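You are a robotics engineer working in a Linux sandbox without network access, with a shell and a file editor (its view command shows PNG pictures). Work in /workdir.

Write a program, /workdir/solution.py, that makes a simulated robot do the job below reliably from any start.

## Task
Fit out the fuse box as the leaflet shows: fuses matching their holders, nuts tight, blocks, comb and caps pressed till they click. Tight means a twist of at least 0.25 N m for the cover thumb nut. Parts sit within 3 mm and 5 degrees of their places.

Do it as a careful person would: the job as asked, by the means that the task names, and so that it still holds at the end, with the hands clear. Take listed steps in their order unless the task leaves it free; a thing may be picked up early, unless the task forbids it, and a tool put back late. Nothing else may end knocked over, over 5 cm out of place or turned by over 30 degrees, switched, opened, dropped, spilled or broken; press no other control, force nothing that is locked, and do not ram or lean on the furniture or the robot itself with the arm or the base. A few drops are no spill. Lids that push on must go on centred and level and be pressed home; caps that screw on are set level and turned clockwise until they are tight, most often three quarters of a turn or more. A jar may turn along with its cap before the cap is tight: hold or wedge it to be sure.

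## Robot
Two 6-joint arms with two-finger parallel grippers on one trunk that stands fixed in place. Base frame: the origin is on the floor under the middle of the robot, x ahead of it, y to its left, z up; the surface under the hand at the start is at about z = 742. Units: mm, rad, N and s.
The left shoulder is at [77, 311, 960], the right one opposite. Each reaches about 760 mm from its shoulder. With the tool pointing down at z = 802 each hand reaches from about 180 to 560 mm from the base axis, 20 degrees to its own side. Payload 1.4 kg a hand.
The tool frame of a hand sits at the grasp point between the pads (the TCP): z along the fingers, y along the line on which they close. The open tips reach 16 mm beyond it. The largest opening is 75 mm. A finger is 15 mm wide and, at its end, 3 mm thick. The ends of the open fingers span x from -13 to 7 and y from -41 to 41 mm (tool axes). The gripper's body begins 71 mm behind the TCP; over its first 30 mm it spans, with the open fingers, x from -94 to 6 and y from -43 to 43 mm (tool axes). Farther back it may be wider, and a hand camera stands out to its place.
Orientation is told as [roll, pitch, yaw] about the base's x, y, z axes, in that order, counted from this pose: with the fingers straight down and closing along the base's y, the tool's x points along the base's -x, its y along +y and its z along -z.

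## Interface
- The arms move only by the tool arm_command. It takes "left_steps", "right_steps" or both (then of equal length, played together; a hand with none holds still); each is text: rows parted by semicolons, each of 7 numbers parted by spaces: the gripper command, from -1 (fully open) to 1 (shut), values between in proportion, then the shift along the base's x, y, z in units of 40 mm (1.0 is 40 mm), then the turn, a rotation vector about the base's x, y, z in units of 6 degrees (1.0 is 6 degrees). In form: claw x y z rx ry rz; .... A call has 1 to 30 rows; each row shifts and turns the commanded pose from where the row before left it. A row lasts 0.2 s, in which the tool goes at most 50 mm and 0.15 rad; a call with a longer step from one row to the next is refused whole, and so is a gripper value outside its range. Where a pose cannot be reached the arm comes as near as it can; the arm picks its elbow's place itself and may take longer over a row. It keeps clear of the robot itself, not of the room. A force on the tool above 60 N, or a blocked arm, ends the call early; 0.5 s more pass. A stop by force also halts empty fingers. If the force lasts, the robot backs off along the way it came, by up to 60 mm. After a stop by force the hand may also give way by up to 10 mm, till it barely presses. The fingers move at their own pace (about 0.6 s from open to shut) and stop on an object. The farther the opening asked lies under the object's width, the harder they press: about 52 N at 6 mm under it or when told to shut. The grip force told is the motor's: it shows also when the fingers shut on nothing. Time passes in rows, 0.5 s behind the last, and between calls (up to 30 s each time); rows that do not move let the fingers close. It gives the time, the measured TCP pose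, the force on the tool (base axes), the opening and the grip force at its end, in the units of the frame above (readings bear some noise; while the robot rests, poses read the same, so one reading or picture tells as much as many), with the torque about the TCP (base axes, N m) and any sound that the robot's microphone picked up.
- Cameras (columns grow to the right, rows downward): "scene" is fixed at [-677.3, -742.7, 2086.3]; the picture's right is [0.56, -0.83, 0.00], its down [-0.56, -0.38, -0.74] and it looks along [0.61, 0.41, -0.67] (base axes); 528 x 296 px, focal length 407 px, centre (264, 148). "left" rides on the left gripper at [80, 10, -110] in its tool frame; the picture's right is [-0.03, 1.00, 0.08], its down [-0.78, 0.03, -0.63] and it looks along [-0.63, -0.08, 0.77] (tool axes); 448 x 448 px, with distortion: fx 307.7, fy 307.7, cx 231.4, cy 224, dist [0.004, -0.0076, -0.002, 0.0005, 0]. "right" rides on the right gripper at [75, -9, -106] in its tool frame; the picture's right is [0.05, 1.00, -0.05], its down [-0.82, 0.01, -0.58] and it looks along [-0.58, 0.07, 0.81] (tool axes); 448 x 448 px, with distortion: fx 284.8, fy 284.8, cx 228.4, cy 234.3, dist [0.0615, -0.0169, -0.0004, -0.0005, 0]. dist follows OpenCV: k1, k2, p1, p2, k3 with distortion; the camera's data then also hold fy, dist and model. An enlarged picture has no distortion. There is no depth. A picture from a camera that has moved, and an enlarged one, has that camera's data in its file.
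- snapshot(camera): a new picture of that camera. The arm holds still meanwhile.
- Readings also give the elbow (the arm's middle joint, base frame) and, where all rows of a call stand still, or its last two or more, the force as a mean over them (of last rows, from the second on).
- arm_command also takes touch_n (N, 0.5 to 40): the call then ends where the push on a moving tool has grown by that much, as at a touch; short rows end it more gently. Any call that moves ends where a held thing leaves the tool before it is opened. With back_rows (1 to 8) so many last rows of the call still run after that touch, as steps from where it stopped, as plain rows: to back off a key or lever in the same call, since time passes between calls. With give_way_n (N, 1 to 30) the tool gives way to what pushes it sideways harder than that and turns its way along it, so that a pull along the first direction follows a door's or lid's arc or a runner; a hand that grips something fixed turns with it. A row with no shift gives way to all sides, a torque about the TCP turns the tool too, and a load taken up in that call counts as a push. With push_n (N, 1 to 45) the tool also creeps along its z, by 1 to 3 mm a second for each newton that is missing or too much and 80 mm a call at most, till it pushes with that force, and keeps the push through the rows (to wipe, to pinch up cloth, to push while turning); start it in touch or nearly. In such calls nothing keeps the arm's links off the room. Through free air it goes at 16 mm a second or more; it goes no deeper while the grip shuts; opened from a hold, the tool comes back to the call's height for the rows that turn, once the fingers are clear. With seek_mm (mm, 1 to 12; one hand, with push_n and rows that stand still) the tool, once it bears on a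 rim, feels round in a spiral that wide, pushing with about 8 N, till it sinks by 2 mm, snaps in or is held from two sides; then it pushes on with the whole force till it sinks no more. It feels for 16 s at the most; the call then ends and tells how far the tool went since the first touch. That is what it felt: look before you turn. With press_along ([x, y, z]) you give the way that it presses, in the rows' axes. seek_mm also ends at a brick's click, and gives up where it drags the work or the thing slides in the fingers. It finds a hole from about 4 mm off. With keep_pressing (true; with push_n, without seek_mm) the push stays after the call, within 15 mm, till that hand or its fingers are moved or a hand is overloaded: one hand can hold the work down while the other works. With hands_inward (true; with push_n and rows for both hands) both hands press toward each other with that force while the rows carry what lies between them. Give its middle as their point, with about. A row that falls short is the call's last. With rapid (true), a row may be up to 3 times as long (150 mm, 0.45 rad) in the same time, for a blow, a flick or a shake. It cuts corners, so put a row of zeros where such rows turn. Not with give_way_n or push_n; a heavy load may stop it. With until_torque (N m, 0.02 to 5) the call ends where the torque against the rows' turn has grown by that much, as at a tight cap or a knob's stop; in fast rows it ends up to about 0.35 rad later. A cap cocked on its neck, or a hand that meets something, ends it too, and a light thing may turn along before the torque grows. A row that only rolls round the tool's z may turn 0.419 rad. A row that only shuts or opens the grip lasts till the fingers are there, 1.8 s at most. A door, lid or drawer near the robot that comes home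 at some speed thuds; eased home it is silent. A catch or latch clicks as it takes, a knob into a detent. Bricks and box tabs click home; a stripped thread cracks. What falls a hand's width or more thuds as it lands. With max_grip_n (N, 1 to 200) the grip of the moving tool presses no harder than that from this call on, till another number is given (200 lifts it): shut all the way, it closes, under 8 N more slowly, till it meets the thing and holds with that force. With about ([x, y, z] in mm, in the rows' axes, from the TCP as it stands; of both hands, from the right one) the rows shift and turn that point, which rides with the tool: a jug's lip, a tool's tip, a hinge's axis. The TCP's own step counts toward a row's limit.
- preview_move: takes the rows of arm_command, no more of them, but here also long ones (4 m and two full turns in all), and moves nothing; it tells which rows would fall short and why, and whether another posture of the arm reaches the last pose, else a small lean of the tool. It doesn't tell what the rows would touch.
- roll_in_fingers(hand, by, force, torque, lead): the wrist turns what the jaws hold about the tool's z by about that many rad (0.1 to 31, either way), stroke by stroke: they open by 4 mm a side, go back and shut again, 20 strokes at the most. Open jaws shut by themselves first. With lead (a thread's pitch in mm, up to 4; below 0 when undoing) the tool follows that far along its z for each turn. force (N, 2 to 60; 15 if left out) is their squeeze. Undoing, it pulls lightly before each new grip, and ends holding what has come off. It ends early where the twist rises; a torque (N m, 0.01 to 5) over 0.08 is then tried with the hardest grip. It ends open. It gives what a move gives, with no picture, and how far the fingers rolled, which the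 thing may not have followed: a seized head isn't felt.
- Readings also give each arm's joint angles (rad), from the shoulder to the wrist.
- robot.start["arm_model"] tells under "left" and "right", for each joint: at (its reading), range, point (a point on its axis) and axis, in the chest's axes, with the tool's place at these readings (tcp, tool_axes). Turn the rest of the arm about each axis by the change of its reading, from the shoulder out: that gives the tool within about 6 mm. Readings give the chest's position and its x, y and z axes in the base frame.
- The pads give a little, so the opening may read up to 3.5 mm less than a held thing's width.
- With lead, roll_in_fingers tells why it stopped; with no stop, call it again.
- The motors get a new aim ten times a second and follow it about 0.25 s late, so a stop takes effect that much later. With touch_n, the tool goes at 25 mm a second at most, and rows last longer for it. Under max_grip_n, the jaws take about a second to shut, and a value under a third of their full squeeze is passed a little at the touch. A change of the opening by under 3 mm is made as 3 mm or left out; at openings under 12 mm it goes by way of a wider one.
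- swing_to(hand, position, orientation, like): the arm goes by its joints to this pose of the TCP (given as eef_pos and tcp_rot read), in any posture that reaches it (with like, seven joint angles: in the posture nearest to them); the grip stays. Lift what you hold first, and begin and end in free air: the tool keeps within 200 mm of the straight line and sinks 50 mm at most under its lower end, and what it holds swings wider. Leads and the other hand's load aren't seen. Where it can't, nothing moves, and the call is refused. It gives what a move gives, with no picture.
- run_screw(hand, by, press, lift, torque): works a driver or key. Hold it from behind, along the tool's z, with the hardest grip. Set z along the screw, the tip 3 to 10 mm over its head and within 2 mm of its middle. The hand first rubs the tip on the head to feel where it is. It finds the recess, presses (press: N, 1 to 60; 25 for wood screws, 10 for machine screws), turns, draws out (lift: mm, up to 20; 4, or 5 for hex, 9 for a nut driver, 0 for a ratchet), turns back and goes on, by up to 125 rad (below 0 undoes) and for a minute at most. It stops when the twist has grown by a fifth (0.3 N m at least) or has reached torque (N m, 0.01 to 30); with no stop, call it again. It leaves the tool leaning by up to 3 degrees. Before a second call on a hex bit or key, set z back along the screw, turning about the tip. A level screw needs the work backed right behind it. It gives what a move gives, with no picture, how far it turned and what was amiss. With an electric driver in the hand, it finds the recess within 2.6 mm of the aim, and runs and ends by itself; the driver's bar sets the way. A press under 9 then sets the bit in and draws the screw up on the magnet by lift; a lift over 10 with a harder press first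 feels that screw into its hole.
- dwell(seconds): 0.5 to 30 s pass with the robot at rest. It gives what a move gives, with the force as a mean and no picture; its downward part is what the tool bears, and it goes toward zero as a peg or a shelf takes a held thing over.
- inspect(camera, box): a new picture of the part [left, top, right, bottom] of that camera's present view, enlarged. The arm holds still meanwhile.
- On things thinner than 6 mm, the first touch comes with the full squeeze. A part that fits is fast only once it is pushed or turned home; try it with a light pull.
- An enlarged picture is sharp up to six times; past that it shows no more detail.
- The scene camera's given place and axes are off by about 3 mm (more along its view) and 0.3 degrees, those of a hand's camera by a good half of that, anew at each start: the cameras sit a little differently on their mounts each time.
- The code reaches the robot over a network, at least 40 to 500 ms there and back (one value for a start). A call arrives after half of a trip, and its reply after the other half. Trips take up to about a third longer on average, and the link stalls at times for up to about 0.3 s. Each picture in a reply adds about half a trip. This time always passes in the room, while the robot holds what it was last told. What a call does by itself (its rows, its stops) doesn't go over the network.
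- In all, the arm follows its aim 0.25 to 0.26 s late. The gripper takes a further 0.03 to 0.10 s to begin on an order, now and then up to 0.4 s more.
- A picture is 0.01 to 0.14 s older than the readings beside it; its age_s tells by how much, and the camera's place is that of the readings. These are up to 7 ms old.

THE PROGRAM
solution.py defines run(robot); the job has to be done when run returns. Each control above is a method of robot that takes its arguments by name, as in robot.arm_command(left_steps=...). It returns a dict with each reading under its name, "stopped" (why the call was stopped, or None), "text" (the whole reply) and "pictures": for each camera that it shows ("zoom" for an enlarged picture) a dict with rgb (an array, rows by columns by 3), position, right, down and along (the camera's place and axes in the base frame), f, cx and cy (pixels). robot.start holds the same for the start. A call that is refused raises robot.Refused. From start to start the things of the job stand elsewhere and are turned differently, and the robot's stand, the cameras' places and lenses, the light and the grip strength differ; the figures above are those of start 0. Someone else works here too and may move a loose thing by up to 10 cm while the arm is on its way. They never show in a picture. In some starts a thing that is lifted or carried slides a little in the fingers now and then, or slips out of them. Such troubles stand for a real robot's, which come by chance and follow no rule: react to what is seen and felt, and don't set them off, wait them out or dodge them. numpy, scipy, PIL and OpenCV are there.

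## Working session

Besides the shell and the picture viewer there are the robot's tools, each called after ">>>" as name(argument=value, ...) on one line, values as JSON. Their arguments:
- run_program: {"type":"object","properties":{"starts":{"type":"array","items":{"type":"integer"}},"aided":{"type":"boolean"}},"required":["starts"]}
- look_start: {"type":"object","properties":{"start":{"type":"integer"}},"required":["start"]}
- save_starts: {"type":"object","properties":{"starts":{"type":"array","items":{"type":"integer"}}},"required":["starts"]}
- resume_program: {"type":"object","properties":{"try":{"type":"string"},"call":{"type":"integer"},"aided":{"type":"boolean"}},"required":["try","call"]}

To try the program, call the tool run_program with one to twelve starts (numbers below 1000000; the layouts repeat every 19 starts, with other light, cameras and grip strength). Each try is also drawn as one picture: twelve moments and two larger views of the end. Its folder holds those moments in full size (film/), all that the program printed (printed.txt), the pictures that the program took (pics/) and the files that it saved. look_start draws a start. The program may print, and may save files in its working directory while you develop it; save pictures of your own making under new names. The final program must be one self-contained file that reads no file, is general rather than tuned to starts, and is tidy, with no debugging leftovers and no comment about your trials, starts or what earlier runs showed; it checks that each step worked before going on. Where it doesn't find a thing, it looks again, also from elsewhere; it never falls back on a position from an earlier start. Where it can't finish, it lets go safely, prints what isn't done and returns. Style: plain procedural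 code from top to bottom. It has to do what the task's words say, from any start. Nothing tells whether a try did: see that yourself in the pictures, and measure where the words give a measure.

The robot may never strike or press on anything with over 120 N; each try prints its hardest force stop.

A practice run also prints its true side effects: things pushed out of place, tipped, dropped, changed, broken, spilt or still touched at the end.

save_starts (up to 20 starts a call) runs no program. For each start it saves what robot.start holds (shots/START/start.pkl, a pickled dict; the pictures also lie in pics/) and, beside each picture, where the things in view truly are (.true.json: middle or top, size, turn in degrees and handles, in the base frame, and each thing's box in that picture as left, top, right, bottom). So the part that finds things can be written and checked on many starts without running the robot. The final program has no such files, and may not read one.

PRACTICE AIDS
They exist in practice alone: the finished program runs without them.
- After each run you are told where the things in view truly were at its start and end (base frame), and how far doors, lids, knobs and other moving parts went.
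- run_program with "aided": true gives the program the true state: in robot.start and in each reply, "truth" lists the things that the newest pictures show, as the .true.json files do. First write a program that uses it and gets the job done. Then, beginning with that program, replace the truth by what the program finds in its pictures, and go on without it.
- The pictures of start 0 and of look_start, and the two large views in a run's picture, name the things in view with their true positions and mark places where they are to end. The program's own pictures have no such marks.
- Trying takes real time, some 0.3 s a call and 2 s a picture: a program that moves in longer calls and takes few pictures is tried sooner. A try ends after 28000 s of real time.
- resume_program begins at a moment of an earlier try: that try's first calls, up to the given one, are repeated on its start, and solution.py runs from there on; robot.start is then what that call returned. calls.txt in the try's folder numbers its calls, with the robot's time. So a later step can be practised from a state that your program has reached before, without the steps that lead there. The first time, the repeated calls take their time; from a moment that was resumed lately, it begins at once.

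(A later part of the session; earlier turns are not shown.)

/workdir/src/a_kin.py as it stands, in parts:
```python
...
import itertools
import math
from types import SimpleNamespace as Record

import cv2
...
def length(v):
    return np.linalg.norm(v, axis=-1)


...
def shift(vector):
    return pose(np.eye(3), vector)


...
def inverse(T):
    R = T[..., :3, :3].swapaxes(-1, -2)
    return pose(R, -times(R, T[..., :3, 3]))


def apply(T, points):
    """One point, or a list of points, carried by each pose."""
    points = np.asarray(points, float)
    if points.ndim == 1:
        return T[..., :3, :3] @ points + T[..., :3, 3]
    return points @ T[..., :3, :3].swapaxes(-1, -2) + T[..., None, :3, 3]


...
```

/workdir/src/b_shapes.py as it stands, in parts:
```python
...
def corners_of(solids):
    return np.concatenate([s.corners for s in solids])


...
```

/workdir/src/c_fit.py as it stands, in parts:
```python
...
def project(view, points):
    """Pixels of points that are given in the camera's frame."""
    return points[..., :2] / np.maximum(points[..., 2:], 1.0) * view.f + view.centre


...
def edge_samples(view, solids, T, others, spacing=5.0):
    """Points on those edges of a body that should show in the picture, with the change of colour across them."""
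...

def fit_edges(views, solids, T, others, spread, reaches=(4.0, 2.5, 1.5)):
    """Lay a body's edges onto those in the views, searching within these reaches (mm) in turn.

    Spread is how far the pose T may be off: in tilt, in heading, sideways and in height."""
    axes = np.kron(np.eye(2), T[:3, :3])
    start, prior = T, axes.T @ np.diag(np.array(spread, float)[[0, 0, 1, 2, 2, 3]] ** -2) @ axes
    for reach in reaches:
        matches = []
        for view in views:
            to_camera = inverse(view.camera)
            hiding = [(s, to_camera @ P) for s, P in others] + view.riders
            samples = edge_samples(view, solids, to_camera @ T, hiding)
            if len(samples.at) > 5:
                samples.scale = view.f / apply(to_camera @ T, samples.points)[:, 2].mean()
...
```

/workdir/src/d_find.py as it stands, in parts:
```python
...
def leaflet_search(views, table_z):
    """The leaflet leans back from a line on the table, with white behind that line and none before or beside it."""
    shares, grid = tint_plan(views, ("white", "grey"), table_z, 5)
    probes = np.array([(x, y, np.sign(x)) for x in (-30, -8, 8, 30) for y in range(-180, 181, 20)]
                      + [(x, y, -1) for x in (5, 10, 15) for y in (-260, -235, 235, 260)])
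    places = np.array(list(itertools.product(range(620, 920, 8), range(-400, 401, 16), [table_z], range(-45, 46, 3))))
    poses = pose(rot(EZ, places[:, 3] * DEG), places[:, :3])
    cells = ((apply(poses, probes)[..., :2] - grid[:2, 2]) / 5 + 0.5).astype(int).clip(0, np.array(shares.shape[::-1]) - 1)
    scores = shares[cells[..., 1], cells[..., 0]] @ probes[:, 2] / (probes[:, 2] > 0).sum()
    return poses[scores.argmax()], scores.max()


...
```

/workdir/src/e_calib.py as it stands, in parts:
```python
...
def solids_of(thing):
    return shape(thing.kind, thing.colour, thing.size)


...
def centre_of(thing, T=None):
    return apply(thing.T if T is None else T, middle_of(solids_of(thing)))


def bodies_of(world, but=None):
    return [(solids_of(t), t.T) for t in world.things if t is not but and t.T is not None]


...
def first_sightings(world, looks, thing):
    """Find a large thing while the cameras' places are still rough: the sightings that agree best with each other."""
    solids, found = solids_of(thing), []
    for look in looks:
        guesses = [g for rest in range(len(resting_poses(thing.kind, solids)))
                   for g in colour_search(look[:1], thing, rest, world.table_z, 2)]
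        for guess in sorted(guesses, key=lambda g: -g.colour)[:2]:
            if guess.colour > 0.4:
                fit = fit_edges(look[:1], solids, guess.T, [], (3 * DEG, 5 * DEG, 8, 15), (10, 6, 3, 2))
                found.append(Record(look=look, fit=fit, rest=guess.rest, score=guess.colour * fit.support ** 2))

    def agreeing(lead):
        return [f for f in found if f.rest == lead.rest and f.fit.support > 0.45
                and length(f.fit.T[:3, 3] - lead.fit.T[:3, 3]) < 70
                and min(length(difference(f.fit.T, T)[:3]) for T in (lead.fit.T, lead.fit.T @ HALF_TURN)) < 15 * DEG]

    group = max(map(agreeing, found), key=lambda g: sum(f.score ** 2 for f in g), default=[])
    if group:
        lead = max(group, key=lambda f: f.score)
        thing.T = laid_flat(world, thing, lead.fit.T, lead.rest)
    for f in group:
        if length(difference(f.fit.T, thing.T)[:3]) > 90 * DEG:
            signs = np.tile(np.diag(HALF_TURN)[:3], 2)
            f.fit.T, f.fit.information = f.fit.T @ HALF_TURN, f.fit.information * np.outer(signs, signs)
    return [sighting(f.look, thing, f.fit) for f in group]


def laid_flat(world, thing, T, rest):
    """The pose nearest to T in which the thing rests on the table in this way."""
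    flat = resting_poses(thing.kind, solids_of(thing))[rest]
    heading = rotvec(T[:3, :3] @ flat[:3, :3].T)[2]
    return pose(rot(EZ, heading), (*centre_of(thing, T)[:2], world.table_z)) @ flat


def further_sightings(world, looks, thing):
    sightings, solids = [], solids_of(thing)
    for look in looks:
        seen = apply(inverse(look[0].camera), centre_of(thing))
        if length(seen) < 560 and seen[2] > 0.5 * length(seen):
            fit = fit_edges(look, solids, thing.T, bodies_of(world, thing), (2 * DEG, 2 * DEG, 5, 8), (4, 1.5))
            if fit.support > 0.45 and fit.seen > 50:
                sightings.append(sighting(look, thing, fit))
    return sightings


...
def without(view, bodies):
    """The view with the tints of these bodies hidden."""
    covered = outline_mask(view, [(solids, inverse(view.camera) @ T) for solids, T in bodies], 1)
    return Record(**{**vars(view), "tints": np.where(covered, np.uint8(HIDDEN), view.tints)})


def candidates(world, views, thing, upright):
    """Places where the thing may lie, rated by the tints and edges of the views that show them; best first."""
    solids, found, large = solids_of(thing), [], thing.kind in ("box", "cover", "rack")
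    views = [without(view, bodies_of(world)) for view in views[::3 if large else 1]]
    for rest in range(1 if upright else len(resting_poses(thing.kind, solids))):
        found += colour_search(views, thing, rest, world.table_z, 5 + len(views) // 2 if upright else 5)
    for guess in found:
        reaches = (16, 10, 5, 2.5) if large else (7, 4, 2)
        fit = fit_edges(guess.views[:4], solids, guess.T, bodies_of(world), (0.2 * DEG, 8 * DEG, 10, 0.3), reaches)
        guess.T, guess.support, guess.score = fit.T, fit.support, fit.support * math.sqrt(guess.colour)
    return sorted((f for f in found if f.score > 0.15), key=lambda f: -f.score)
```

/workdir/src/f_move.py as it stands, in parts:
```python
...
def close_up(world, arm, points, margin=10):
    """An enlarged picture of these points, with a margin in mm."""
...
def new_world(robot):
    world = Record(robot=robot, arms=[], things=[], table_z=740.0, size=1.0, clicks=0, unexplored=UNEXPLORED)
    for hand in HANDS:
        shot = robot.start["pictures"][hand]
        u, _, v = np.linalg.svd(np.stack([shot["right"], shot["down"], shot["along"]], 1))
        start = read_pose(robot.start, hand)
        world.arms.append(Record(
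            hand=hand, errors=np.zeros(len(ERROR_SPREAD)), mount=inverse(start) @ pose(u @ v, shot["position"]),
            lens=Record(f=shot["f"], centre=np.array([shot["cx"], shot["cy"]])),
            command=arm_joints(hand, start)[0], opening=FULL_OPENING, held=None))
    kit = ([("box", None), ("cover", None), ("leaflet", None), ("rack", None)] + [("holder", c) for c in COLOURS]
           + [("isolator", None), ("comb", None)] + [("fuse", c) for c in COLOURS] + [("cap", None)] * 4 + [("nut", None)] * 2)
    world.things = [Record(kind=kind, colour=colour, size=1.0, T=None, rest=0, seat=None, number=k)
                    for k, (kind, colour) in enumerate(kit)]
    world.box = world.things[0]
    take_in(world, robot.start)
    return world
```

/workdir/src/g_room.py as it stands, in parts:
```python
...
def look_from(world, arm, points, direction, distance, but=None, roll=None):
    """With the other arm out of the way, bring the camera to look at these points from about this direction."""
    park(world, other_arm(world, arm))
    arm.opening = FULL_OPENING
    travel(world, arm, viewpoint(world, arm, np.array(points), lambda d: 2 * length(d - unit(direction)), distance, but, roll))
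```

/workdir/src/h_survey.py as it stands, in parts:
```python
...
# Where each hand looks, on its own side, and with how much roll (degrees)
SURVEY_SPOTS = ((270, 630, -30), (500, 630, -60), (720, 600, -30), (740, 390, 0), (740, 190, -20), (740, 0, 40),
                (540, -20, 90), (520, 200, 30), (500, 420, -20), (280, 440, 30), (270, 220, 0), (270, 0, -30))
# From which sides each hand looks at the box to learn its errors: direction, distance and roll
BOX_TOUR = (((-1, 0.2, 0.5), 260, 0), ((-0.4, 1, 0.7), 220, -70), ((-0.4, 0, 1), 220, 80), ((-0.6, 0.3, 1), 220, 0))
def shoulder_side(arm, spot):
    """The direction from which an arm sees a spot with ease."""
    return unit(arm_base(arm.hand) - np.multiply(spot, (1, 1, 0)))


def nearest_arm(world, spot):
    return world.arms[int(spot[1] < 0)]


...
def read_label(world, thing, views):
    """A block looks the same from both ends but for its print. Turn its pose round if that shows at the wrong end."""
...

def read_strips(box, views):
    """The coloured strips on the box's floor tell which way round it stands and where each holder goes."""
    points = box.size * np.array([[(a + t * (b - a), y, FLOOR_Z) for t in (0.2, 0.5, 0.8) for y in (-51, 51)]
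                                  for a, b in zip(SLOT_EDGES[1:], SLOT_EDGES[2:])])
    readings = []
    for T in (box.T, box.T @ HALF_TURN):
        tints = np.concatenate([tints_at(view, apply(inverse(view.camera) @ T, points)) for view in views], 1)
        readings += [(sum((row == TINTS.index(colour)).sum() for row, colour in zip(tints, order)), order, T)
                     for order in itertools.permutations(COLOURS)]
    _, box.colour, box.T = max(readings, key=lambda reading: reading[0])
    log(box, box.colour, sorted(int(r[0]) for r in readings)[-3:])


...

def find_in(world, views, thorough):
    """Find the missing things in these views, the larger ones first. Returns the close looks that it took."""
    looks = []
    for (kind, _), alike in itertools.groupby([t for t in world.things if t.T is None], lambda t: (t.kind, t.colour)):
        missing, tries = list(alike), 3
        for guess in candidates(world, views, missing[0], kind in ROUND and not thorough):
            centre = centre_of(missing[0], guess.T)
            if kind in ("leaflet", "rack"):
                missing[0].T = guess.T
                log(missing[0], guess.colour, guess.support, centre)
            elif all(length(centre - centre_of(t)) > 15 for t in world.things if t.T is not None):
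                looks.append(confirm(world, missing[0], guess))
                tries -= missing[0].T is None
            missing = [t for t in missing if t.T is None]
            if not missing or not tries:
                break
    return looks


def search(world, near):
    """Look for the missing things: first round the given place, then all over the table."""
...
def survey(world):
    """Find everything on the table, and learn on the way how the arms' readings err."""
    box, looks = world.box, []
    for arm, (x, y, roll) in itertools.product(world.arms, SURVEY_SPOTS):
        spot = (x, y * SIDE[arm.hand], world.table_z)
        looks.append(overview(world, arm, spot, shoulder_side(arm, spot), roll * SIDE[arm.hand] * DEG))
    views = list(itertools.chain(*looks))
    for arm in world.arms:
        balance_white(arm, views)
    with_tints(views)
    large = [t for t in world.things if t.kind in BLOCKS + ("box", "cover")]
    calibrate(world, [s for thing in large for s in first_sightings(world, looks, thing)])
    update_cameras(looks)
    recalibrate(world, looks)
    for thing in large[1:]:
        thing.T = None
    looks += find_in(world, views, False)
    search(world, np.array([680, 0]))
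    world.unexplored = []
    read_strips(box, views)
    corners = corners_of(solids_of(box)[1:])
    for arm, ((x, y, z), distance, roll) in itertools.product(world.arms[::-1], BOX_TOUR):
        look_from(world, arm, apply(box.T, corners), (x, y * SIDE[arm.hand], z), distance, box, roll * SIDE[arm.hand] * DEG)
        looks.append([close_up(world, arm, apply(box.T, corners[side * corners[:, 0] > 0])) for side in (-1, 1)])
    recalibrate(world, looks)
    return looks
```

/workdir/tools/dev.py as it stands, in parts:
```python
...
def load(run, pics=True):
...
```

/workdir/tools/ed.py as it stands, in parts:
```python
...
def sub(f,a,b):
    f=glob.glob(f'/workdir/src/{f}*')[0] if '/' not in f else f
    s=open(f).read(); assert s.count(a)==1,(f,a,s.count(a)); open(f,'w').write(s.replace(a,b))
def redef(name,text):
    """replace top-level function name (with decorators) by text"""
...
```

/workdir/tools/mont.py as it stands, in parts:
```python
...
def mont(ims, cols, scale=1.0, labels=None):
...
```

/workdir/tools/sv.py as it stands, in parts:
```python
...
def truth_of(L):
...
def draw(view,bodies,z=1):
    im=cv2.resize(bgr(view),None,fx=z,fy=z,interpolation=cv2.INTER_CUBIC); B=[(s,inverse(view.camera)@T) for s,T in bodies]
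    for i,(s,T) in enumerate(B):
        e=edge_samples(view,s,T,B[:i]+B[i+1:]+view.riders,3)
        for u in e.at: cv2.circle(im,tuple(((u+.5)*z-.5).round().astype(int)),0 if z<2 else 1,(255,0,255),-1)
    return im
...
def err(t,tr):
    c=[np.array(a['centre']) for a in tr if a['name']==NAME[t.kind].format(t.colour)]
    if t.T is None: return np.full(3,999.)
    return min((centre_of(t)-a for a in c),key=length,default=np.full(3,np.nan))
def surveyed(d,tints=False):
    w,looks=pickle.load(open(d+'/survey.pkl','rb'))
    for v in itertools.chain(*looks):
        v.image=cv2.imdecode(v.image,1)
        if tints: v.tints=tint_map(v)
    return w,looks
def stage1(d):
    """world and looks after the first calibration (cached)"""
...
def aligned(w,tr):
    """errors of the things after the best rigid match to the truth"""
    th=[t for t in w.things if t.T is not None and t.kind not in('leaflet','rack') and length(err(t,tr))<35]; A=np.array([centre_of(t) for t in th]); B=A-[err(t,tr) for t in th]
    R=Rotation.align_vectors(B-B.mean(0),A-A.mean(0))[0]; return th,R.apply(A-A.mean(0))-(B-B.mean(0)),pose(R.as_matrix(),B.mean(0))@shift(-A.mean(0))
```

```bash
cd /workdir && cat solution.py tools/lib.py tools/dev.py tools/ed.py tools/sv.py tools/t_find.py tools/ex.py tools/mont.py; ls runs | tail -30; ls runs/020_start190
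```

```text
import sys,os; sys.path[:0]=['/workdir/tools']
from sv import *
from dev import Rec
def run(robot):
    cv2.setNumThreads(1); LOG[0]=open('log.txt','w')
    w=new_world(Rec(robot)); looks=survey(w); w.n=w.robot.n; w.robot=None
    for v in itertools.chain(*looks): v.image=cv2.imencode('.jpg',v.image,[cv2.IMWRITE_JPEG_QUALITY,97,cv2.IMWRITE_JPEG_SAMPLING_FACTOR,cv2.IMWRITE_JPEG_SAMPLING_FACTOR_444])[1]; v.tints=None
    pickle.dump((w,looks),open('survey.pkl','wb'))
    tr=truth_of(load('.',False)); E=np.array([err(t,tr) for t in w.things]); m=np.nanmedian(E,0); log(None,m,length(E-m)); print(w.size,m,np.nanmax(length(E-m)).round(1),round(time.process_time()))
import glob as _g, sys as _s
_s.path[:0]=['/workdir/tools']
for _f in sorted(_g.glob('/workdir/src/*.py')): exec(compile(open(_f).read(),_f,'exec'))
from dev import load, decode, rundir
from mont import mont
np.set_printoptions(precision=2,suppress=True,linewidth=170)
def campose(p):
    u,_,vt=np.linalg.svd(np.stack([p['right'],p['down'],p['along']],1)); return pose(u@vt,p['position'])
import time as _time
def _fmt(x):
    if isinstance(x,(float,np.floating)): return f'{x:.2f}'.replace('0.','.',1) if abs(x)<1 else f'{x:.1f}'
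    if isinstance(x,np.ndarray): return '['+' '.join(f'{v:.0f}' if abs(v)>30 else f'{v:.1f}' for v in x.ravel())+']'
    return str(x)
def log(thing,*a):
    print(f'{_time.process_time():.0f}s', '' if thing is None else (thing.colour[0] if isinstance(thing.colour,str) else '')+thing.kind[:4],*map(_fmt,a),file=LOG[0],flush=True)
LOG=[_s.stdout]
import pickle, numpy as np, cv2, time
class Rec:
    """dev wrapper that logs every call"""
    def __init__(s, robot, name='log.pkl'):
        s.r=robot; s.start=robot.start; s.Refused=robot.Refused; s.f=open(name,'wb'); s.n=0
        s.put('start',{},robot.start)
    def put(s,name,kw,rep):
        d=dict(rep) if isinstance(rep,dict) else {'refused':str(rep)}
        if 'pictures' in d: d['pictures']={k:{a:(b if a!='rgb' else cv2.imencode('.jpg',b[:,:,::-1],[cv2.IMWRITE_JPEG_QUALITY,97,cv2.IMWRITE_JPEG_SAMPLING_FACTOR,cv2.IMWRITE_JPEG_SAMPLING_FACTOR_444])[1]) for a,b in v.items()} for k,v in d['pictures'].items()}
        d['wall']=time.time(); d['cpu']=time.process_time()
        pickle.dump((s.n,name,kw,d),s.f); s.f.flush()
    def __getattr__(s,name):
        fn=getattr(s.r,name)
        def call(**kw):
            s.n+=1
            try: rep=fn(**kw)
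            except s.r.Refused as e:
                s.put(name,kw,e); raise
            s.put(name,kw,rep); return rep
        return call
def rundir(run):
    import glob,os
    return run if isinstance(run,str) and os.path.isdir(run) else glob.glob(f'/workdir/runs/{int(run):03d}_*')[0]
def decode(v):
    if v['rgb'].ndim!=3: v['rgb']=cv2.imdecode(v['rgb'],1)[:,:,::-1].copy()
    return v
def load(run, pics=True):
    out=[]
    with open(rundir(run)+'/log.pkl','rb') as f:
        while True:
            try: e=pickle.load(f)
            except (EOFError,pickle.UnpicklingError): break
            if pics:
                for k,v in e[3].get('pictures',{}).items(): decode(v)
            out.append(e)
    return out
class Replay:
    """feeds logged replies back: arm calls return the last reading before the next picture"""
    class Refused(Exception): pass
    def __init__(s,run,first=0): s.L=load(run,False); s.start=s.L[0][3]; s.k=first
    def inspect(s,**kw):
        s.k+=1
        while s.L[s.k][1]!='inspect': s.k+=1
        assert s.L[s.k][2]['camera']==kw['camera']
        return {'pictures':{'zoom':decode(dict(s.L[s.k][3]['pictures']['zoom']))}}
    def arm_command(s,**kw):
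        k=s.k+1
        while k<len(s.L) and s.L[k][1]!='inspect': k+=1
        while 'left_eef_pos' not in s.L[k-1][3]: k-=1
        return s.L[k-1][3]
import glob
def sub(f,a,b):
    f=glob.glob(f'/workdir/src/{f}*')[0] if '/' not in f else f
    s=open(f).read(); assert s.count(a)==1,(f,a,s.count(a)); open(f,'w').write(s.replace(a,b))
def redef(name,text):
    """replace top-level function name (with decorators) by text"""
    import ast
    for f in glob.glob('/workdir/src/*.py'):
        s=open(f).read(); L=s.split('\n')
        for n in ast.parse(s).body:
            if isinstance(n,ast.FunctionDef) and n.name==name:
                a=min([n.lineno]+[d.lineno for d in n.decorator_list])-1
                new=text.strip('\n').split('\n') if text.strip() else []
                open(f,'w').write('\n'.join(L[:a]+new+L[n.end_lineno+(0 if new else 2):])); return
    raise KeyError(name)
from lib import *
import time,pickle,os
MIX=float(os.environ.get('MIX',0))
STARTS=(1,2,3,4,5,6,7,8,9,29,11,12)
def truth_of(L):
    out=[]
    for e in L:
        t=e[3].get('truth',[]); t=t['things'] if isinstance(t,dict) else t
        for a in t:
            old=[b for b in out if b['name']==a['name'] and (np.linalg.norm(np.subtract(a['centre'],b['centre']))<10 or not('cap' in a['name'] or 'nut' in a['name']))]
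            for b in old: out.remove(b)
            out.append(a)
    return out
def survey_views(s):
    L=load(f'/workdir/runs/008_start{s}'); r=L[0][3]
    arms={h:Record(hand=h,errors=np.zeros(39),mount=inverse(read_pose(r,h))@campose(r['pictures'][h])) for h in HANDS}
    views=[]
    for n,name,kw,r in L:
        if 'left_eef_pos' in r: last=r
        if name=='inspect':
            p=r['pictures']['zoom']; a=arms[kw['camera']]; C=campose(p)
            views.append(Record(image=cv2.GaussianBlur(p['rgb'],(0,0),.7),f=p['f'],centre=np.array([p['cx'],p['cy']])-.5,camera=C,arm=a,q=(1-MIX)*arm_joints(a.hand,C@inverse(a.mount))[0]+MIX*read_joints(last,a.hand),riders=[(gripper_shape(75),inverse(a.mount))]))
    for a in arms.values():
        px=np.concatenate([v.image[::4,::4].reshape(-1,3) for v in views if v.arm is a]); px=px[px.max(1)<245]; px=px[px.min(1)>np.percentile(px.min(1),92)]
        a.gains=1/np.median(px/px.mean(1,keepdims=True),0).astype(np.float32)
    for v in views: v.tints=tint_map(v)
    return arms,views,truth_of(L)
PAL=np.array([(70,50,40),(255,255,255),(130,130,140),(0,0,0),(0,0,255),(255,0,0),(0,200,0),(255,255,0),(255,120,0),(220,170,120),(90,0,90)],np.uint8)[:,::-1]
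def bgr(v): return np.ascontiguousarray(v.image[:,:,::-1].clip(0,255).astype(np.uint8))
def draw(view,bodies,z=1):
    im=cv2.resize(bgr(view),None,fx=z,fy=z,interpolation=cv2.INTER_CUBIC); B=[(s,inverse(view.camera)@T) for s,T in bodies]
    for i,(s,T) in enumerate(B):
        e=edge_samples(view,s,T,B[:i]+B[i+1:]+view.riders,3)
        for u in e.at: cv2.circle(im,tuple(((u+.5)*z-.5).round().astype(int)),0 if z<2 else 1,(255,0,255),-1)
    return im
NAME={'box':'fuse box base','cover':'fuse box cover','rack':'fuse rack','isolator':'isolator block','holder':'{} fuse holder','fuse':'{} cartridge fuse','comb':'busbar comb','cap':'fuse cap','nut':'cover thumb nut','leaflet':'leaflet'}
def err(t,tr):
    c=[np.array(a['centre']) for a in tr if a['name']==NAME[t.kind].format(t.colour)]
    if t.T is None: return np.full(3,999.)
    return min((centre_of(t)-a for a in c),key=length,default=np.full(3,np.nan))
def surveyed(d,tints=False):
    w,looks=pickle.load(open(d+'/survey.pkl','rb'))
    for v in itertools.chain(*looks):
        v.image=cv2.imdecode(v.image,1)
        if tints: v.tints=tint_map(v)
    return w,looks
def stage1(d):
    """world and looks after the first calibration (cached)"""
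    import lib; from dev import Replay
    f=d+'/stage1.pkl'
    if not os.path.exists(f):
        class Stop(Exception): pass
        def stop(world,views,thorough): raise Stop(views)
        old=lib.find_in,lib.look_from; lib.find_in=stop; lib.look_from=lambda w,*a,**k:take_in(w,w.robot.arm_command()); w=new_world(Replay(d)); LOG[0]=open(os.devnull,'w')
        try: survey(w)
        except Stop as e: views=e.args[0]
        lib.find_in,lib.look_from=old; w.robot=None; LOG[0]=_sys.stdout
        for v in views: v.image=cv2.imencode('.jpg',v.image,[cv2.IMWRITE_JPEG_QUALITY,98,cv2.IMWRITE_JPEG_SAMPLING_FACTOR,cv2.IMWRITE_JPEG_SAMPLING_FACTOR_444])[1]; v.tints=None
        pickle.dump((w,views),open(f,'wb'))
    w,views=pickle.load(open(f,'rb'))
    for v in views: v.image=cv2.imdecode(v.image,1)
    return w,with_tints(views)
import sys as _sys
def aligned(w,tr):
    """errors of the things after the best rigid match to the truth"""
    th=[t for t in w.things if t.T is not None and t.kind not in('leaflet','rack') and length(err(t,tr))<35]; A=np.array([centre_of(t) for t in th]); B=A-[err(t,tr) for t in th]
    R=Rotation.align_vectors(B-B.mean(0),A-A.mean(0))[0]; return th,R.apply(A-A.mean(0))-(B-B.mean(0)),pose(R.as_matrix(),B.mean(0))@shift(-A.mean(0))
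import sys; sys.path[:0]=['/workdir/tools']
from sv import *
for d in sys.argv[1:]:
    w,V=stage1(d); tr=truth_of(load(d,False)); X=aligned(w,tr)[2]; out=[]; t0=time.process_time()
    for t in w.things[1:]: t.T=None
    def e(t,T): return length(err(Record(**{**vars(t),'T':X@T}),tr))
    t=[t for t in w.things if t.kind=='leaflet'][0]; T,sc=leaflet_search([without(v,bodies_of(w)) for v in V[::3]],w.table_z); f=fit_edges(V[::3],solids_of(t),T,bodies_of(w),(.1*DEG,3*DEG,10,.3),(10,5)); t.T=f.T
    out.append(f'leaf {sc:.2f} {f.support:.2f} {length(f.T[:3,3]-T[:3,3]):.0f} {e(t,t.T):.0f}')
    for _,al in itertools.groupby([t for t in w.things if t.T is None],lambda t:(t.kind,t.colour)):
        al=list(al); t=al[0]; f=[]
        for g in candidates(w,V,t,t.kind in ROUND):
            if all(length(centre_of(t,g.T)-centre_of(t,h.T))>15 for h in f): f.append(g)
        if len(f)<len(al) or any(g.support<.55 or e(t,g.T)>4 for g in f[:len(al)]): out.append(t.kind[:3]+' '+' '.join(f'{g.rest}:{g.colour*100:.0f}/{g.support*100:.0f}/{e(t,g.T):.0f}' for g in f[:len(al)+(len(al)>1)*2]))
        for a,g in zip(al,[g for g in f if not e(t,g.T)>12 or t.kind!='cap']): a.T=g.T
    print(d[-3:],round(time.process_time()-t0),'; '.join(out),flush=True)
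from sv import *
from dev import Rec
import lib
def begin(robot,s,ck=None):
    robot=Rec(robot)
    if ck: w=pickle.load(open(ck,'rb')); w.robot=robot; robot.n=w.n; return w
    w=new_world(robot); o=pickle.load(open(f'/workdir/v/w{s}.pkl','rb')); w.things,w.table_z,w.size=o.things,o.table_z,o.size
    for a,b in zip(w.arms,o.arms): a.errors,a.gains=b.errors,b.gains
    w.tr=truth_of(load(f'/workdir/runs/008_start{s}',False)); w.m=np.nanmedian([err(t,w.tr) for t in w.things],0)
    w.box=w.things[0]; w.box.colour=COLOURS
    if w.box.T[0,1]<0: w.box.T=w.box.T@HALF_TURN
    return w
def small(w,kind,colour,xy):
    t=Record(kind=kind,colour=colour,size=w.size,T=shift((xy[0]+w.m[0],xy[1]+w.m[1],w.table_z))); w.things.append(t); return t
def save(w):
    w.n=w.robot.n; pickle.dump(Record(**{**vars(w),'robot':None}),open(f'ck{w.n}.pkl','wb')); print('CK',w.n)
_t=lib.take_in
def _take(w,r): w.last={k:v for k,v in r.items() if k!='pictures'}; _t(w,r)
lib.take_in=take_in=_take
def show(w,a,tag,T=None):
    r=w.last; ex=[k for k in r['text'].split('\n') if not k.startswith(('left_','right_','chest','time')) and 'joints allow' not in k]
    d='' if T is None else ((tool_pose(a)[:3,3]-T[:3,3])@w.box.T[:3,:3]).round(1).tolist()+[(rotvec(tool_pose(a)[:3,:3]@T[:3,:3].T)@w.box.T[:3,:3]/DEG).round(1).tolist()]
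    print(tag,d,'F',a.force.round(0).astype(int).tolist(),'gap',a.gap,*ex)
def go(w,a,T,pace=1,still=2,**kw):
    q,room=joints_for(a,T); assert room>0,room
    play(w,a,[q],pace,still,**kw)
def line(w,a,A,B,pace=.3,still=2,n=4,**kw):
    d=difference(A,B); q=joints_for(a,nudged(A,np.linspace(0,1,n+1)[:,None]*d))[0]; play(w,a,list(q[1:]-q[0]+a.command),pace,still,**kw)
NP=[0]
def refit(w,a,t,spread,reaches=(6,3,1.5,1),zoom=None):
    v=close_up(w,a,apply(t.T,corners_of(solids_of(t)) if zoom is None else zoom)); f=fit_edges([v],solids_of(t),t.T,bodies_of(w,t),spread,reaches)
    print('fit',t.kind,(difference(t.T,f.T)/[DEG,DEG,DEG,1,1,1]).round(1).tolist(),round(f.support,2)); t.T=f.T
    NP[0]+=1; cv2.imwrite(f'f{NP[0]:02d}.png',draw(v,bodies_of(w))); return v
def pic(w,a,pts,margin=15):
    NP[0]+=1; cv2.imwrite(f'f{NP[0]:02d}.png',bgr(close_up(w,a,pts,margin)))
UP=lambda z:shift((0,0,z))
def grab(w,a,t,G,width,**kw):
    a.opening=min(75,width+30); go(w,a,UP(130)@t.T@G); go(w,a,t.T@G@UP(-45),.6)
    refit(w,a,t,(.3*DEG,5*DEG,5,1)); settle(w,a,t.T@G@UP(-30),1); line(w,a,t.T@G@UP(-30),t.T@G); settle(w,a,t.T@G,.7)
    set_opening(w,a,0,**kw); show(w,a,'grip',t.T@G); G=inverse(t.T)@tool_pose(a); go(w,a,UP(150)@t.T@G,.5); t.T=tool_pose(a)@inverse(G)
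    refit(w,a,t,(2*DEG,2*DEG,2,2),(4,2,1)); return inverse(t.T)@tool_pose(a)
def trial(w,a,T,offs,top,depth,f=4):
    for o in offs:
        P=shift(w.box.T[:3,:3]@np.array(o,float))@T
        settle(w,a,UP(top+5)@P,1); line(w,a,UP(top+5)@P,UP(top+1)@P,n=1); settle(w,a,UP(top+2)@P,.4); show(w,a,'hover',T)
        line(w,a,UP(top+2)@P,UP(top-8)@P); show(w,a,' down',T)
        play(w,a,[leaning(a,a.command,(0,0,-f))],.1,3); show(w,a,' lean',T)
        if tool_pose(a)[2,3]-T[2,3]<top-depth: return
        go(w,a,UP(top+12)@P,.3)
def press(w,a,T,fs=(3,6,10,15,20,25,30,35,40)):
    w.clicks=0
    for f in fs:
        if f<16: q=a.q
        play(w,a,[leaning(a,q,(0,0,-f))],.2,3); show(w,a,f'F{f}',T)
        if w.clicks: break
    play(w,a,[a.q],.2,3); play(w,a,[a.q],.2,3); show(w,a,'relaxed',T); pic(w,a,[T[:3,3]],35)

def sideview(w,b,c):
    home=tool_pose(b); w.nv=0
    for el in (5,-25):
        best=None
        for az in range(20,100,10):
            for roll in range(0,360,15):
                C=pose(rot(EZ,az*DEG)@rot(EY,(90+el)*DEG)@rot(EZ,roll*DEG),c)@UP(-260)@spin(EX,-.25); T=C@inverse(b.mount); q,room=joints_for(b,T)
                if room>.1 and T[2,3]>870 and arm_chain(b.hand,q)[1][3:,2].min()>870 and (best is None or T[2,3]>best[2,3]): best=T
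        if best is not None: go(w,b,best,.8); pic(w,b,[c],25)
    go(w,b,home)
import sys, cv2, numpy as np
def mont(ims, cols, scale=1.0, labels=None):
    h=max(i.shape[0] for i in ims); w=max(i.shape[1] for i in ims)
    rows=(len(ims)+cols-1)//cols
    M=np.zeros((rows*h,cols*w,3),np.uint8)
    for k,i in enumerate(ims):
        r,c=divmod(k,cols)
        M[r*h:r*h+i.shape[0],c*w:c*w+i.shape[1]]=i
        if labels: cv2.putText(M,str(labels[k]),(c*w+3,r*h+int(16/min(scale,1))),0,0.5/min(scale,1),(0,255,255),1 if scale>=1 else 2)
    if scale!=1: M=cv2.resize(M,None,fx=scale,fy=scale,interpolation=cv2.INTER_AREA if scale<1 else cv2.INTER_CUBIC)
    return M
if __name__=='__main__':
    out,cols,scale=sys.argv[1],int(sys.argv[2]),float(sys.argv[3])
    fs=sys.argv[4:]
    cv2.imwrite(out,mont([cv2.imread(f) for f in fs],cols,scale,[('/'.join(f.split('/')[1:]))[-30:] for f in fs]))
008_start4
008_start5
008_start6
008_start7
008_start8
008_start9
009_start19
010_start19
011_start2
012_start2
013_start2
014_start2
015_start2
016_start2
016_start3
016_start5
017_start2
018_start2
019_start100
019_start101
020_start190
020_start191
020_start192
020_start193
020_start194
020_start195
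020_start196
020_start197
020_start198
020_start199
calls.txt
film
film.png
log.pkl
log.txt
pics
printed.txt
solution.py
stage1.pkl
survey.pkl
```

```bash
cd /workdir && cat > tools/t_find.py <<'E'
import sys; sys.path[:0]=['/workdir/tools']
from sv import *
for d in sys.argv[1:]:
    w,V=stage1(d); tr=truth_of(load(d,False)); m=err(w.box,tr); out=[]; t0=time.process_time(); res=[]
    t=[t for t in w.things if t.kind=='leaflet'][0]; T,sc=leaflet_search([without(v,bodies_of(w)) for v in V[::3]],w.table_z); f=fit_edges(V[::3],solids_of(t),T,bodies_of(w),(.1*DEG,3*DEG,10,.3),(10,5)); t.T=f.T
    lf=(sc,f.support,length(f.T[:3,3]-T[:3,3]),t)
    for _,al in itertools.groupby([t for t in w.things if t.T is None],lambda t:(t.kind,t.colour)):
        al=list(al); t=al[0]; f=[]
        for g in candidates(w,V,t,t.kind in ROUND):
            if all(length(centre_of(t,g.T)-centre_of(t,h.T))>15 for h in f): f.append(g)
        res.append((t,len(al),f))
        for a,g in zip(al,f): a.T=g.T
    X=aligned(w,tr)[2]
    def e(t,T): return length(err(Record(**{**vars(t),'T':X@T}),tr))
    out.append('leaf %.2f %.2f %.0f '%lf[:3]+f'{e(lf[3],lf[3].T):.0f}')
    for t,n,f in res:
        if len(f)<n or any(g.support<.55 or e(t,g.T)>4 for g in f[:n]): out.append(t.kind[:3]+' '+' '.join(f'{g.rest}:{g.colour*100:.0f}/{g.support*100:.0f}/{e(t,g.T):.0f}' for g in f[:n+(n>1)*2]))
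    print(d[-3:],round(time.process_time()-t0),'; '.join(out),flush=True)
E
(python tools/t_find.py runs/020_start19[0-4] > /tmp/a.txt 2>&1 & python tools/t_find.py runs/020_start19[5-9] > /tmp/b.txt 2>&1; wait); cat /tmp/a.txt /tmp/b.txt
```

```text
190 11 leaf 0.86 0.56 3 nan; nut 0:89/75/1 0:79/57/187 0:45/37/583 0:68/26/228
191 10 leaf 0.78 0.39 6 nan; cov 0:73/82/26; hol 1:91/82/12; hol 1:88/72/12; hol 1:76/82/12; hol 1:90/76/11; iso 0:83/66/13; com 0:97/75/11; fus 0:80/71/11; fus 0:52/84/12; fus 0:88/70/11; fus 0:47/51/12; cap 0:85/93/25 0:88/77/23 0:86/61/26 0:70/66/12 0:53/66/230 0:75/48/283; nut 0:80/81/25 0:87/59/563 0:50/49/709 0:47/41/647
192 10 leaf 0.88 0.58 4 nan; cap 0:86/91/1 0:87/73/2 0:82/69/2 0:69/51/108 0:57/47/394 0:60/41/353; nut 0:87/80/1 0:50/42/2 0:60/30/564 0:58/30/754
193 10 leaf 0.86 0.75 3 nan
194 10 leaf 0.84 0.80 7 nan; nut 0:80/89/1 0:87/66/324 0:48/40/455 0:61/32/542
195 11 leaf 0.77 0.51 2 nan; fus 0:69/47/2; nut 0:80/84/2 0:83/82/313 0:51/36/939 0:47/29/830
196 11 leaf 0.83 0.50 9 nan; com 1:47/55/1; nut 0:79/73/218 0:87/67/1 0:62/40/546 0:54/40/420
197 9 leaf 0.86 0.47 8 nan
198 10 leaf 0.70 0.42 12 nan; nut 0:83/83/58 0:85/81/1 0:48/38/451 0:55/35/641
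199 10 leaf 0.87 0.48 9 nan; cap 0:90/93/1 0:78/75/2 0:80/70/1 0:68/68/69 0:86/58/4 0:85/51/366; nut 0:82/49/3 0:87/31/396 0:46/38/503 0:71/30/379
```

View /workdir/start0/pics/000_scene.png

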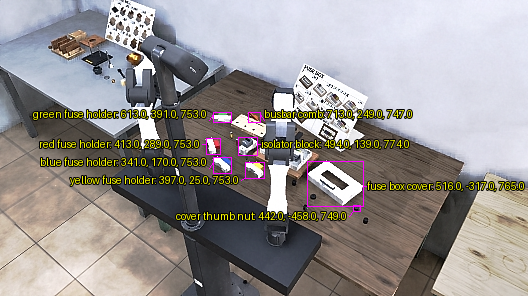

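```bash
cd /workdir && cat > /tmp/e.py <<'E'
import sys; sys.path[:0]=['/workdir/tools']
from ed import *
sub('c_', '''def fit_edges(views, solids, T, others, spread, reaches=(4.0, 2.5, 1.5)):''','''def fit_edges(views, solids, T, others, spread, reaches, frame=np.eye(4)):''')
sub('c_', '''Spread is how far the pose T may be off: in tilt, in heading, sideways and in height."""
    axes = np.kron(np.eye(2), T[:3, :3])
    start, prior = T, axes.T @ np.diag(np.array(spread, float)[[0, 0, 1, 2, 2, 3]] ** -2) @ axes''','''Spread is how far the pose T may be off: in degrees about the frame's axes, and in mm along them."""
    axes = np.kron(np.diag([1 / DEG, 1]), frame[:3, :3].T @ T[:3, :3])
    start, prior = T, axes.T @ np.diag(np.array(spread, float) ** -2) @ axes''')
sub('e_','(3 * DEG, 5 * DEG, 8, 15)','(3, 3, 5, 8, 8, 15)')
sub('e_','(2 * DEG, 2 * DEG, 5, 8)','(2, 2, 2, 5, 5, 8)')
sub('e_','(0.2 * DEG, 8 * DEG, 10, 0.3)','(0.2, 0.2, 8, 10, 10, 0.3)')
sub('h_','''SURVEY_SPOTS = ((270, 630, -30), (500, 630, -60), (720, 600, -30), (740, 390, 0), (740, 190, -20), (740, 0, 40),
                (540, -20, 90), (520, 200, 30), (500, 420, -20), (280, 440, 30), (270, 220, 0), (270, 0, -30))''',
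'''SURVEY_SPOTS = ((270, 630, -30), (500, 630, -60), (720, 600, -30), (740, 390, 0), (740, 190, -20), (740, 0, 40),
                (580, -20, 90), (580, 200, 30), (580, 420, -20), (420, 500, -40), (420, 300, 10), (420, 100, 50),
                (270, 0, -30), (270, 220, 0), (270, 440, 30))''')
redef('confirm','''
def examine(world, arm, thing, T, rest):
    """Have a close look at a place where the thing may lie, and note it down if it does."""
    solids = solids_of(thing)
    look = [close_up(world, arm, apply(T, corners_of(solids)))]
    fit = fit_edges(look, solids, T, bodies_of(world, thing), (0.2, 0.2, 5, 5, 5, 1), (6, 3, 1.5, 1))
    log(thing, 'examine', rest, fit.support, centre_of(thing, T), centre_of(thing, fit.T) - centre_of(thing, T), draw=(look, solids, fit.T))
    thing.T, thing.rest = laid_flat(world, thing, fit.T, rest) if fit.support > 0.6 else None, rest
    if thing.T is not None and not thing.ends_known:
        if thing.kind in BLOCKS:
            read_label(world, thing, look)
        elif thing.kind == "comb":
            read_pins(world, thing, look)
    return look


def confirm(world, thing, T, rest):
    centre = centre_of(thing, T)
    arm = nearest_arm(world, centre)
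    direction = shoulder_side(arm, centre) + 0.9 * T[:3, 2] * (thing.kind in BLOCKS) + EZ * (thing.kind == "comb")
    look_from(world, arm, apply(T, corners_of(solids_of(thing))), direction, 260, thing)
    return examine(world, arm, thing, T, rest)
''')
sub('h_','''def read_strips(''','''def read_pins(world, comb, views):
    """One of the comb's pins stands apart from the others. Turn its pose over if they fit better that way."""
    as_found, turned_over = (fit_edges(views, solids_of(comb)[2:], T, [(solids_of(comb)[:2], T)], [0.1] * 6, (1,)).support
                             for T in (comb.T, comb.T @ HALF_TURN))
    log(comb, 'pins', as_found, turned_over)
    if turned_over > as_found:
        comb.T, comb.rest = comb.T @ HALF_TURN, (1, 0, 2)[comb.rest]


def read_strips(''')
redef('find_in','''
def find_in(world, views, thorough):
    """Find the missing things in these views, the larger ones first. Returns the close looks that it took."""
    looks = []
    for (kind, _), alike in itertools.groupby([t for t in world.things if t.T is None], lambda t: (t.kind, t.colour)):
        missing, tries = list(alike), 3
        for guess in candidates(world, views, missing[0], kind in ROUND and not thorough):
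            centre = centre_of(missing[0], guess.T)
            if kind == "rack":
                missing[0].T = guess.T
                log(missing[0], guess.colour, guess.support, centre)
            elif all(length(centre - centre_of(t)) > 15 for t in world.things if t.T is not None):
                with suppress(Trouble):
                    looks.append(confirm(world, missing[0], guess.T, guess.rest))
                tries -= missing[0].T is None
            missing = [t for t in missing if t.T is None]
            if not missing or not tries:
                break
    return looks
''')
sub('h_','''    looks += find_in(world, views, False)
    search''','''    world.leaflet.T = leaflet_search([without(view, bodies_of(world)) for view in views[::3]], world.table_z)
    looks += find_in(world, views, False)
    search''')
sub('d_','return poses[scores.argmax()], scores.max()','return poses[scores.argmax()]')
sub('d_',' @ probes[:, 2] / (probes[:, 2] > 0).sum()',' @ probes[:, 2]')
sub('f_','''[("box", None), ("cover", None), ("leaflet", None), ("rack", None)]''','''[("box", None), ("leaflet", None), ("cover", None), ("rack", None)]''')
sub('f_','''T=None, rest=0, seat=None, number=k)''','''T=None, rest=0, ends_known=False, seat=None, number=k)''')
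sub('f_','''world.box = world.things[0]''','''world.box, world.leaflet = world.things[:2]''')
sub('a_','''import math
''','''import math
from contextlib import suppress
''')
E
python /tmp/e.py
python - <<'E'
s=open('/workdir/tools/lib.py').read()
s=s[:s.index('def log(')]+'''PICS=[None]
def log(thing,*a,draw=None):
    tag=''
    if draw is not None and PICS[0] is not None:
        views,solids,T=draw; ims=[]
        for v in views:
            im=np.ascontiguousarray(v.image[:,:,::-1]); C=inverse(v.camera); e=edge_samples(v,solids,C@T,v.riders+[(s,C@P) for s,P in getattr(v,'hiding',[])],6)
            for u in e.at: im[int(round(u[1])),int(round(u[0]))]=(255,0,255)
            ims.append(im)
        PICS[0]+=1; tag=f'#{PICS[0]}'; cv2.imwrite(f'f{PICS[0]:03d}.jpg',np.hstack(ims),[cv2.IMWRITE_JPEG_QUALITY,92,cv2.IMWRITE_JPEG_SAMPLING_FACTOR,cv2.IMWRITE_JPEG_SAMPLING_FACTOR_444])
    print(getattr(ROBOT[0],'n',''), '' if thing is None else (thing.colour[0] if isinstance(thing.colour,str) else '')+thing.kind[:4],*map(_fmt,a),tag,file=LOG[0],flush=True)
LOG=[_s.stdout]; ROBOT=[None]
'''
open('/workdir/tools/lib.py','w').write(s)
E
cat > tools/mkw.py <<'E'
import sys; sys.path[:0]=['/workdir/tools']
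from sv import *
for s in range(190,200):
    d=f'runs/020_start{s}'; w,V=stage1(d)
    lf=[t for t in w.things if t.kind=='leaflet'][0]; lf.T=leaflet_search([without(v,bodies_of(w)) for v in V[::3]],w.table_z)
    for _,al in itertools.groupby([t for t in w.things if t.T is None],lambda t:(t.kind,t.colour)):
        al=list(al); t=al[0]; f=[]
        if os.path.exists(d+'/survey.pkl') and t.kind not in ('cover','rack'): continue
        for g in candidates(w,V,t,t.kind in ROUND):
            if all(length(centre_of(t,g.T)-centre_of(t,h.T))>15 for h in f): f.append(g)
        for a,g in zip(al,f): a.T=laid_flat(w,a,g.T,g.rest); a.rest=g.rest
    if os.path.exists(d+'/survey.pkl'):
        w2=pickle.load(open(d+'/survey.pkl','rb'))[0]
        for a,b in zip(w.things,w2.things):
            if a.kind in('leaflet','rack'): b.T=shift((w2.table_z-w.table_z)*EZ)@a.T
        w=w2
    else: read_strips(w.box,V)
    w.unexplored=[]; pickle.dump(w,open(f'v/L{s-190}.pkl','wb'))
E
python tools/mkw.py
```

```text
 box ('blue', 'red', 'green', 'yellow') [76, 78, 149] 
 box ('blue', 'red', 'green', 'yellow') [114, 120, 222] 
```

```bash
cd /workdir && ls v/L*.pkl && cat > tools/plan_view.py <<'E'
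import sys; sys.path[:0]=['/workdir/tools']
from sv import *
def plan_image(w,k=.36):
    im=np.full((int(760*k),int(1400*k),3),90,np.uint8)
    for t in w.things:
        if t.T is None: continue
        for s in sorted(solids_of(t),key=lambda s:apply(t.T,s.corners)[:,2].max()):
            c=apply(t.T,s.corners); p=np.stack([700-c[:,1],920-c[:,0]],1)*k
            col=PAINT[t.colour] if t.kind=='fuse' else (0,255,255) if t.kind=='nut' else PAINT[s.paint]
            cv2.fillConvexPoly(im,cv2.convexHull((p*16).astype(np.int32)),col[::-1],cv2.LINE_AA,4)
    return im
if __name__=='__main__':
    cv2.imwrite('v/m.png',mont([plan_image(pickle.load(open(f'v/L{s}.pkl','rb'))) for s in sys.argv[1:]],3,1,sys.argv[1:]))
E
python tools/plan_view.py 0 1 2 3 4 5 6 7 8 9
```

```text
v/L0.pkl
v/L1.pkl
v/L2.pkl
v/L3.pkl
v/L4.pkl
v/L5.pkl
v/L6.pkl
v/L7.pkl
v/L8.pkl
v/L9.pkl
```

View /workdir/v/m.png

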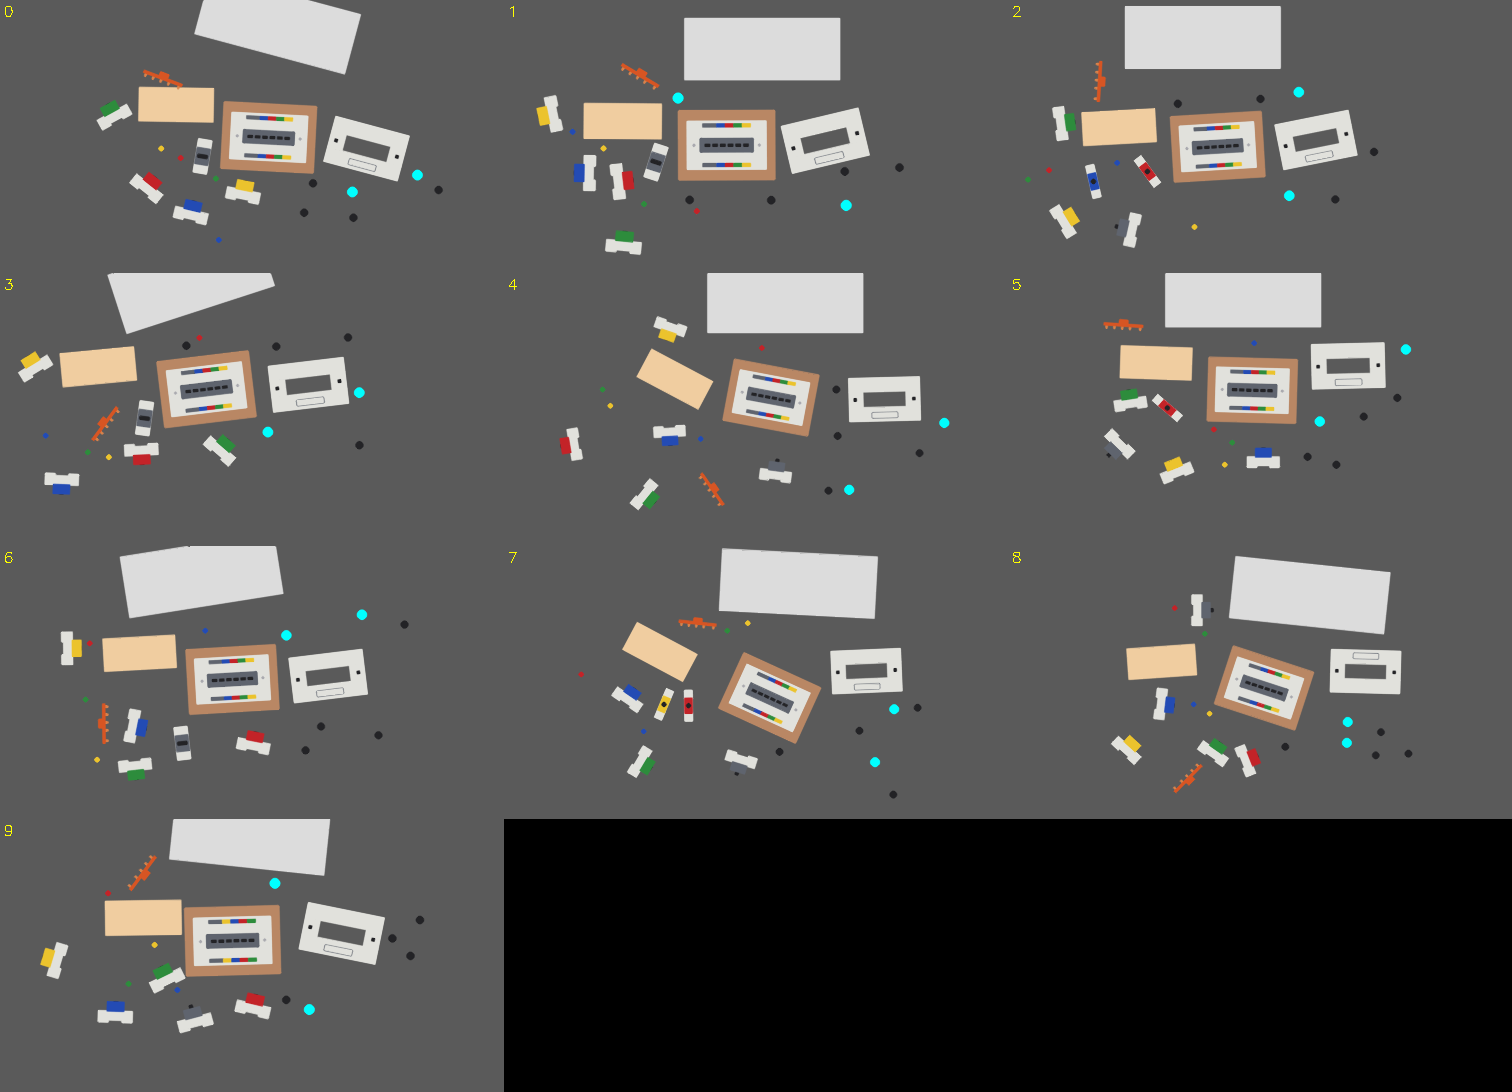

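```bash
cd /workdir && cat > /tmp/t.py <<'E'
import sys; sys.path[:0]=['/workdir/tools']
from sv import *
ims=[]
for s in (0,9):
    w=pickle.load(open(f'v/L{s}.pkl','rb')); _,looks=surveyed(f'runs/020_start{190+s}')
    for kind in ('rack','box')[:1+(s==9)]:
        t=[t for t in w.things if t.kind==kind][0]
        v=min((l[0] for l in looks[:24]),key=lambda v:length(project(v,apply(inverse(v.camera),centre_of(t)))-(224,150)))
        ims.append(draw(v,bodies_of(w))[:330])
cv2.imwrite('v/m.png',mont(ims,3))
E
python /tmp/t.py
```

```text
(no output)
```

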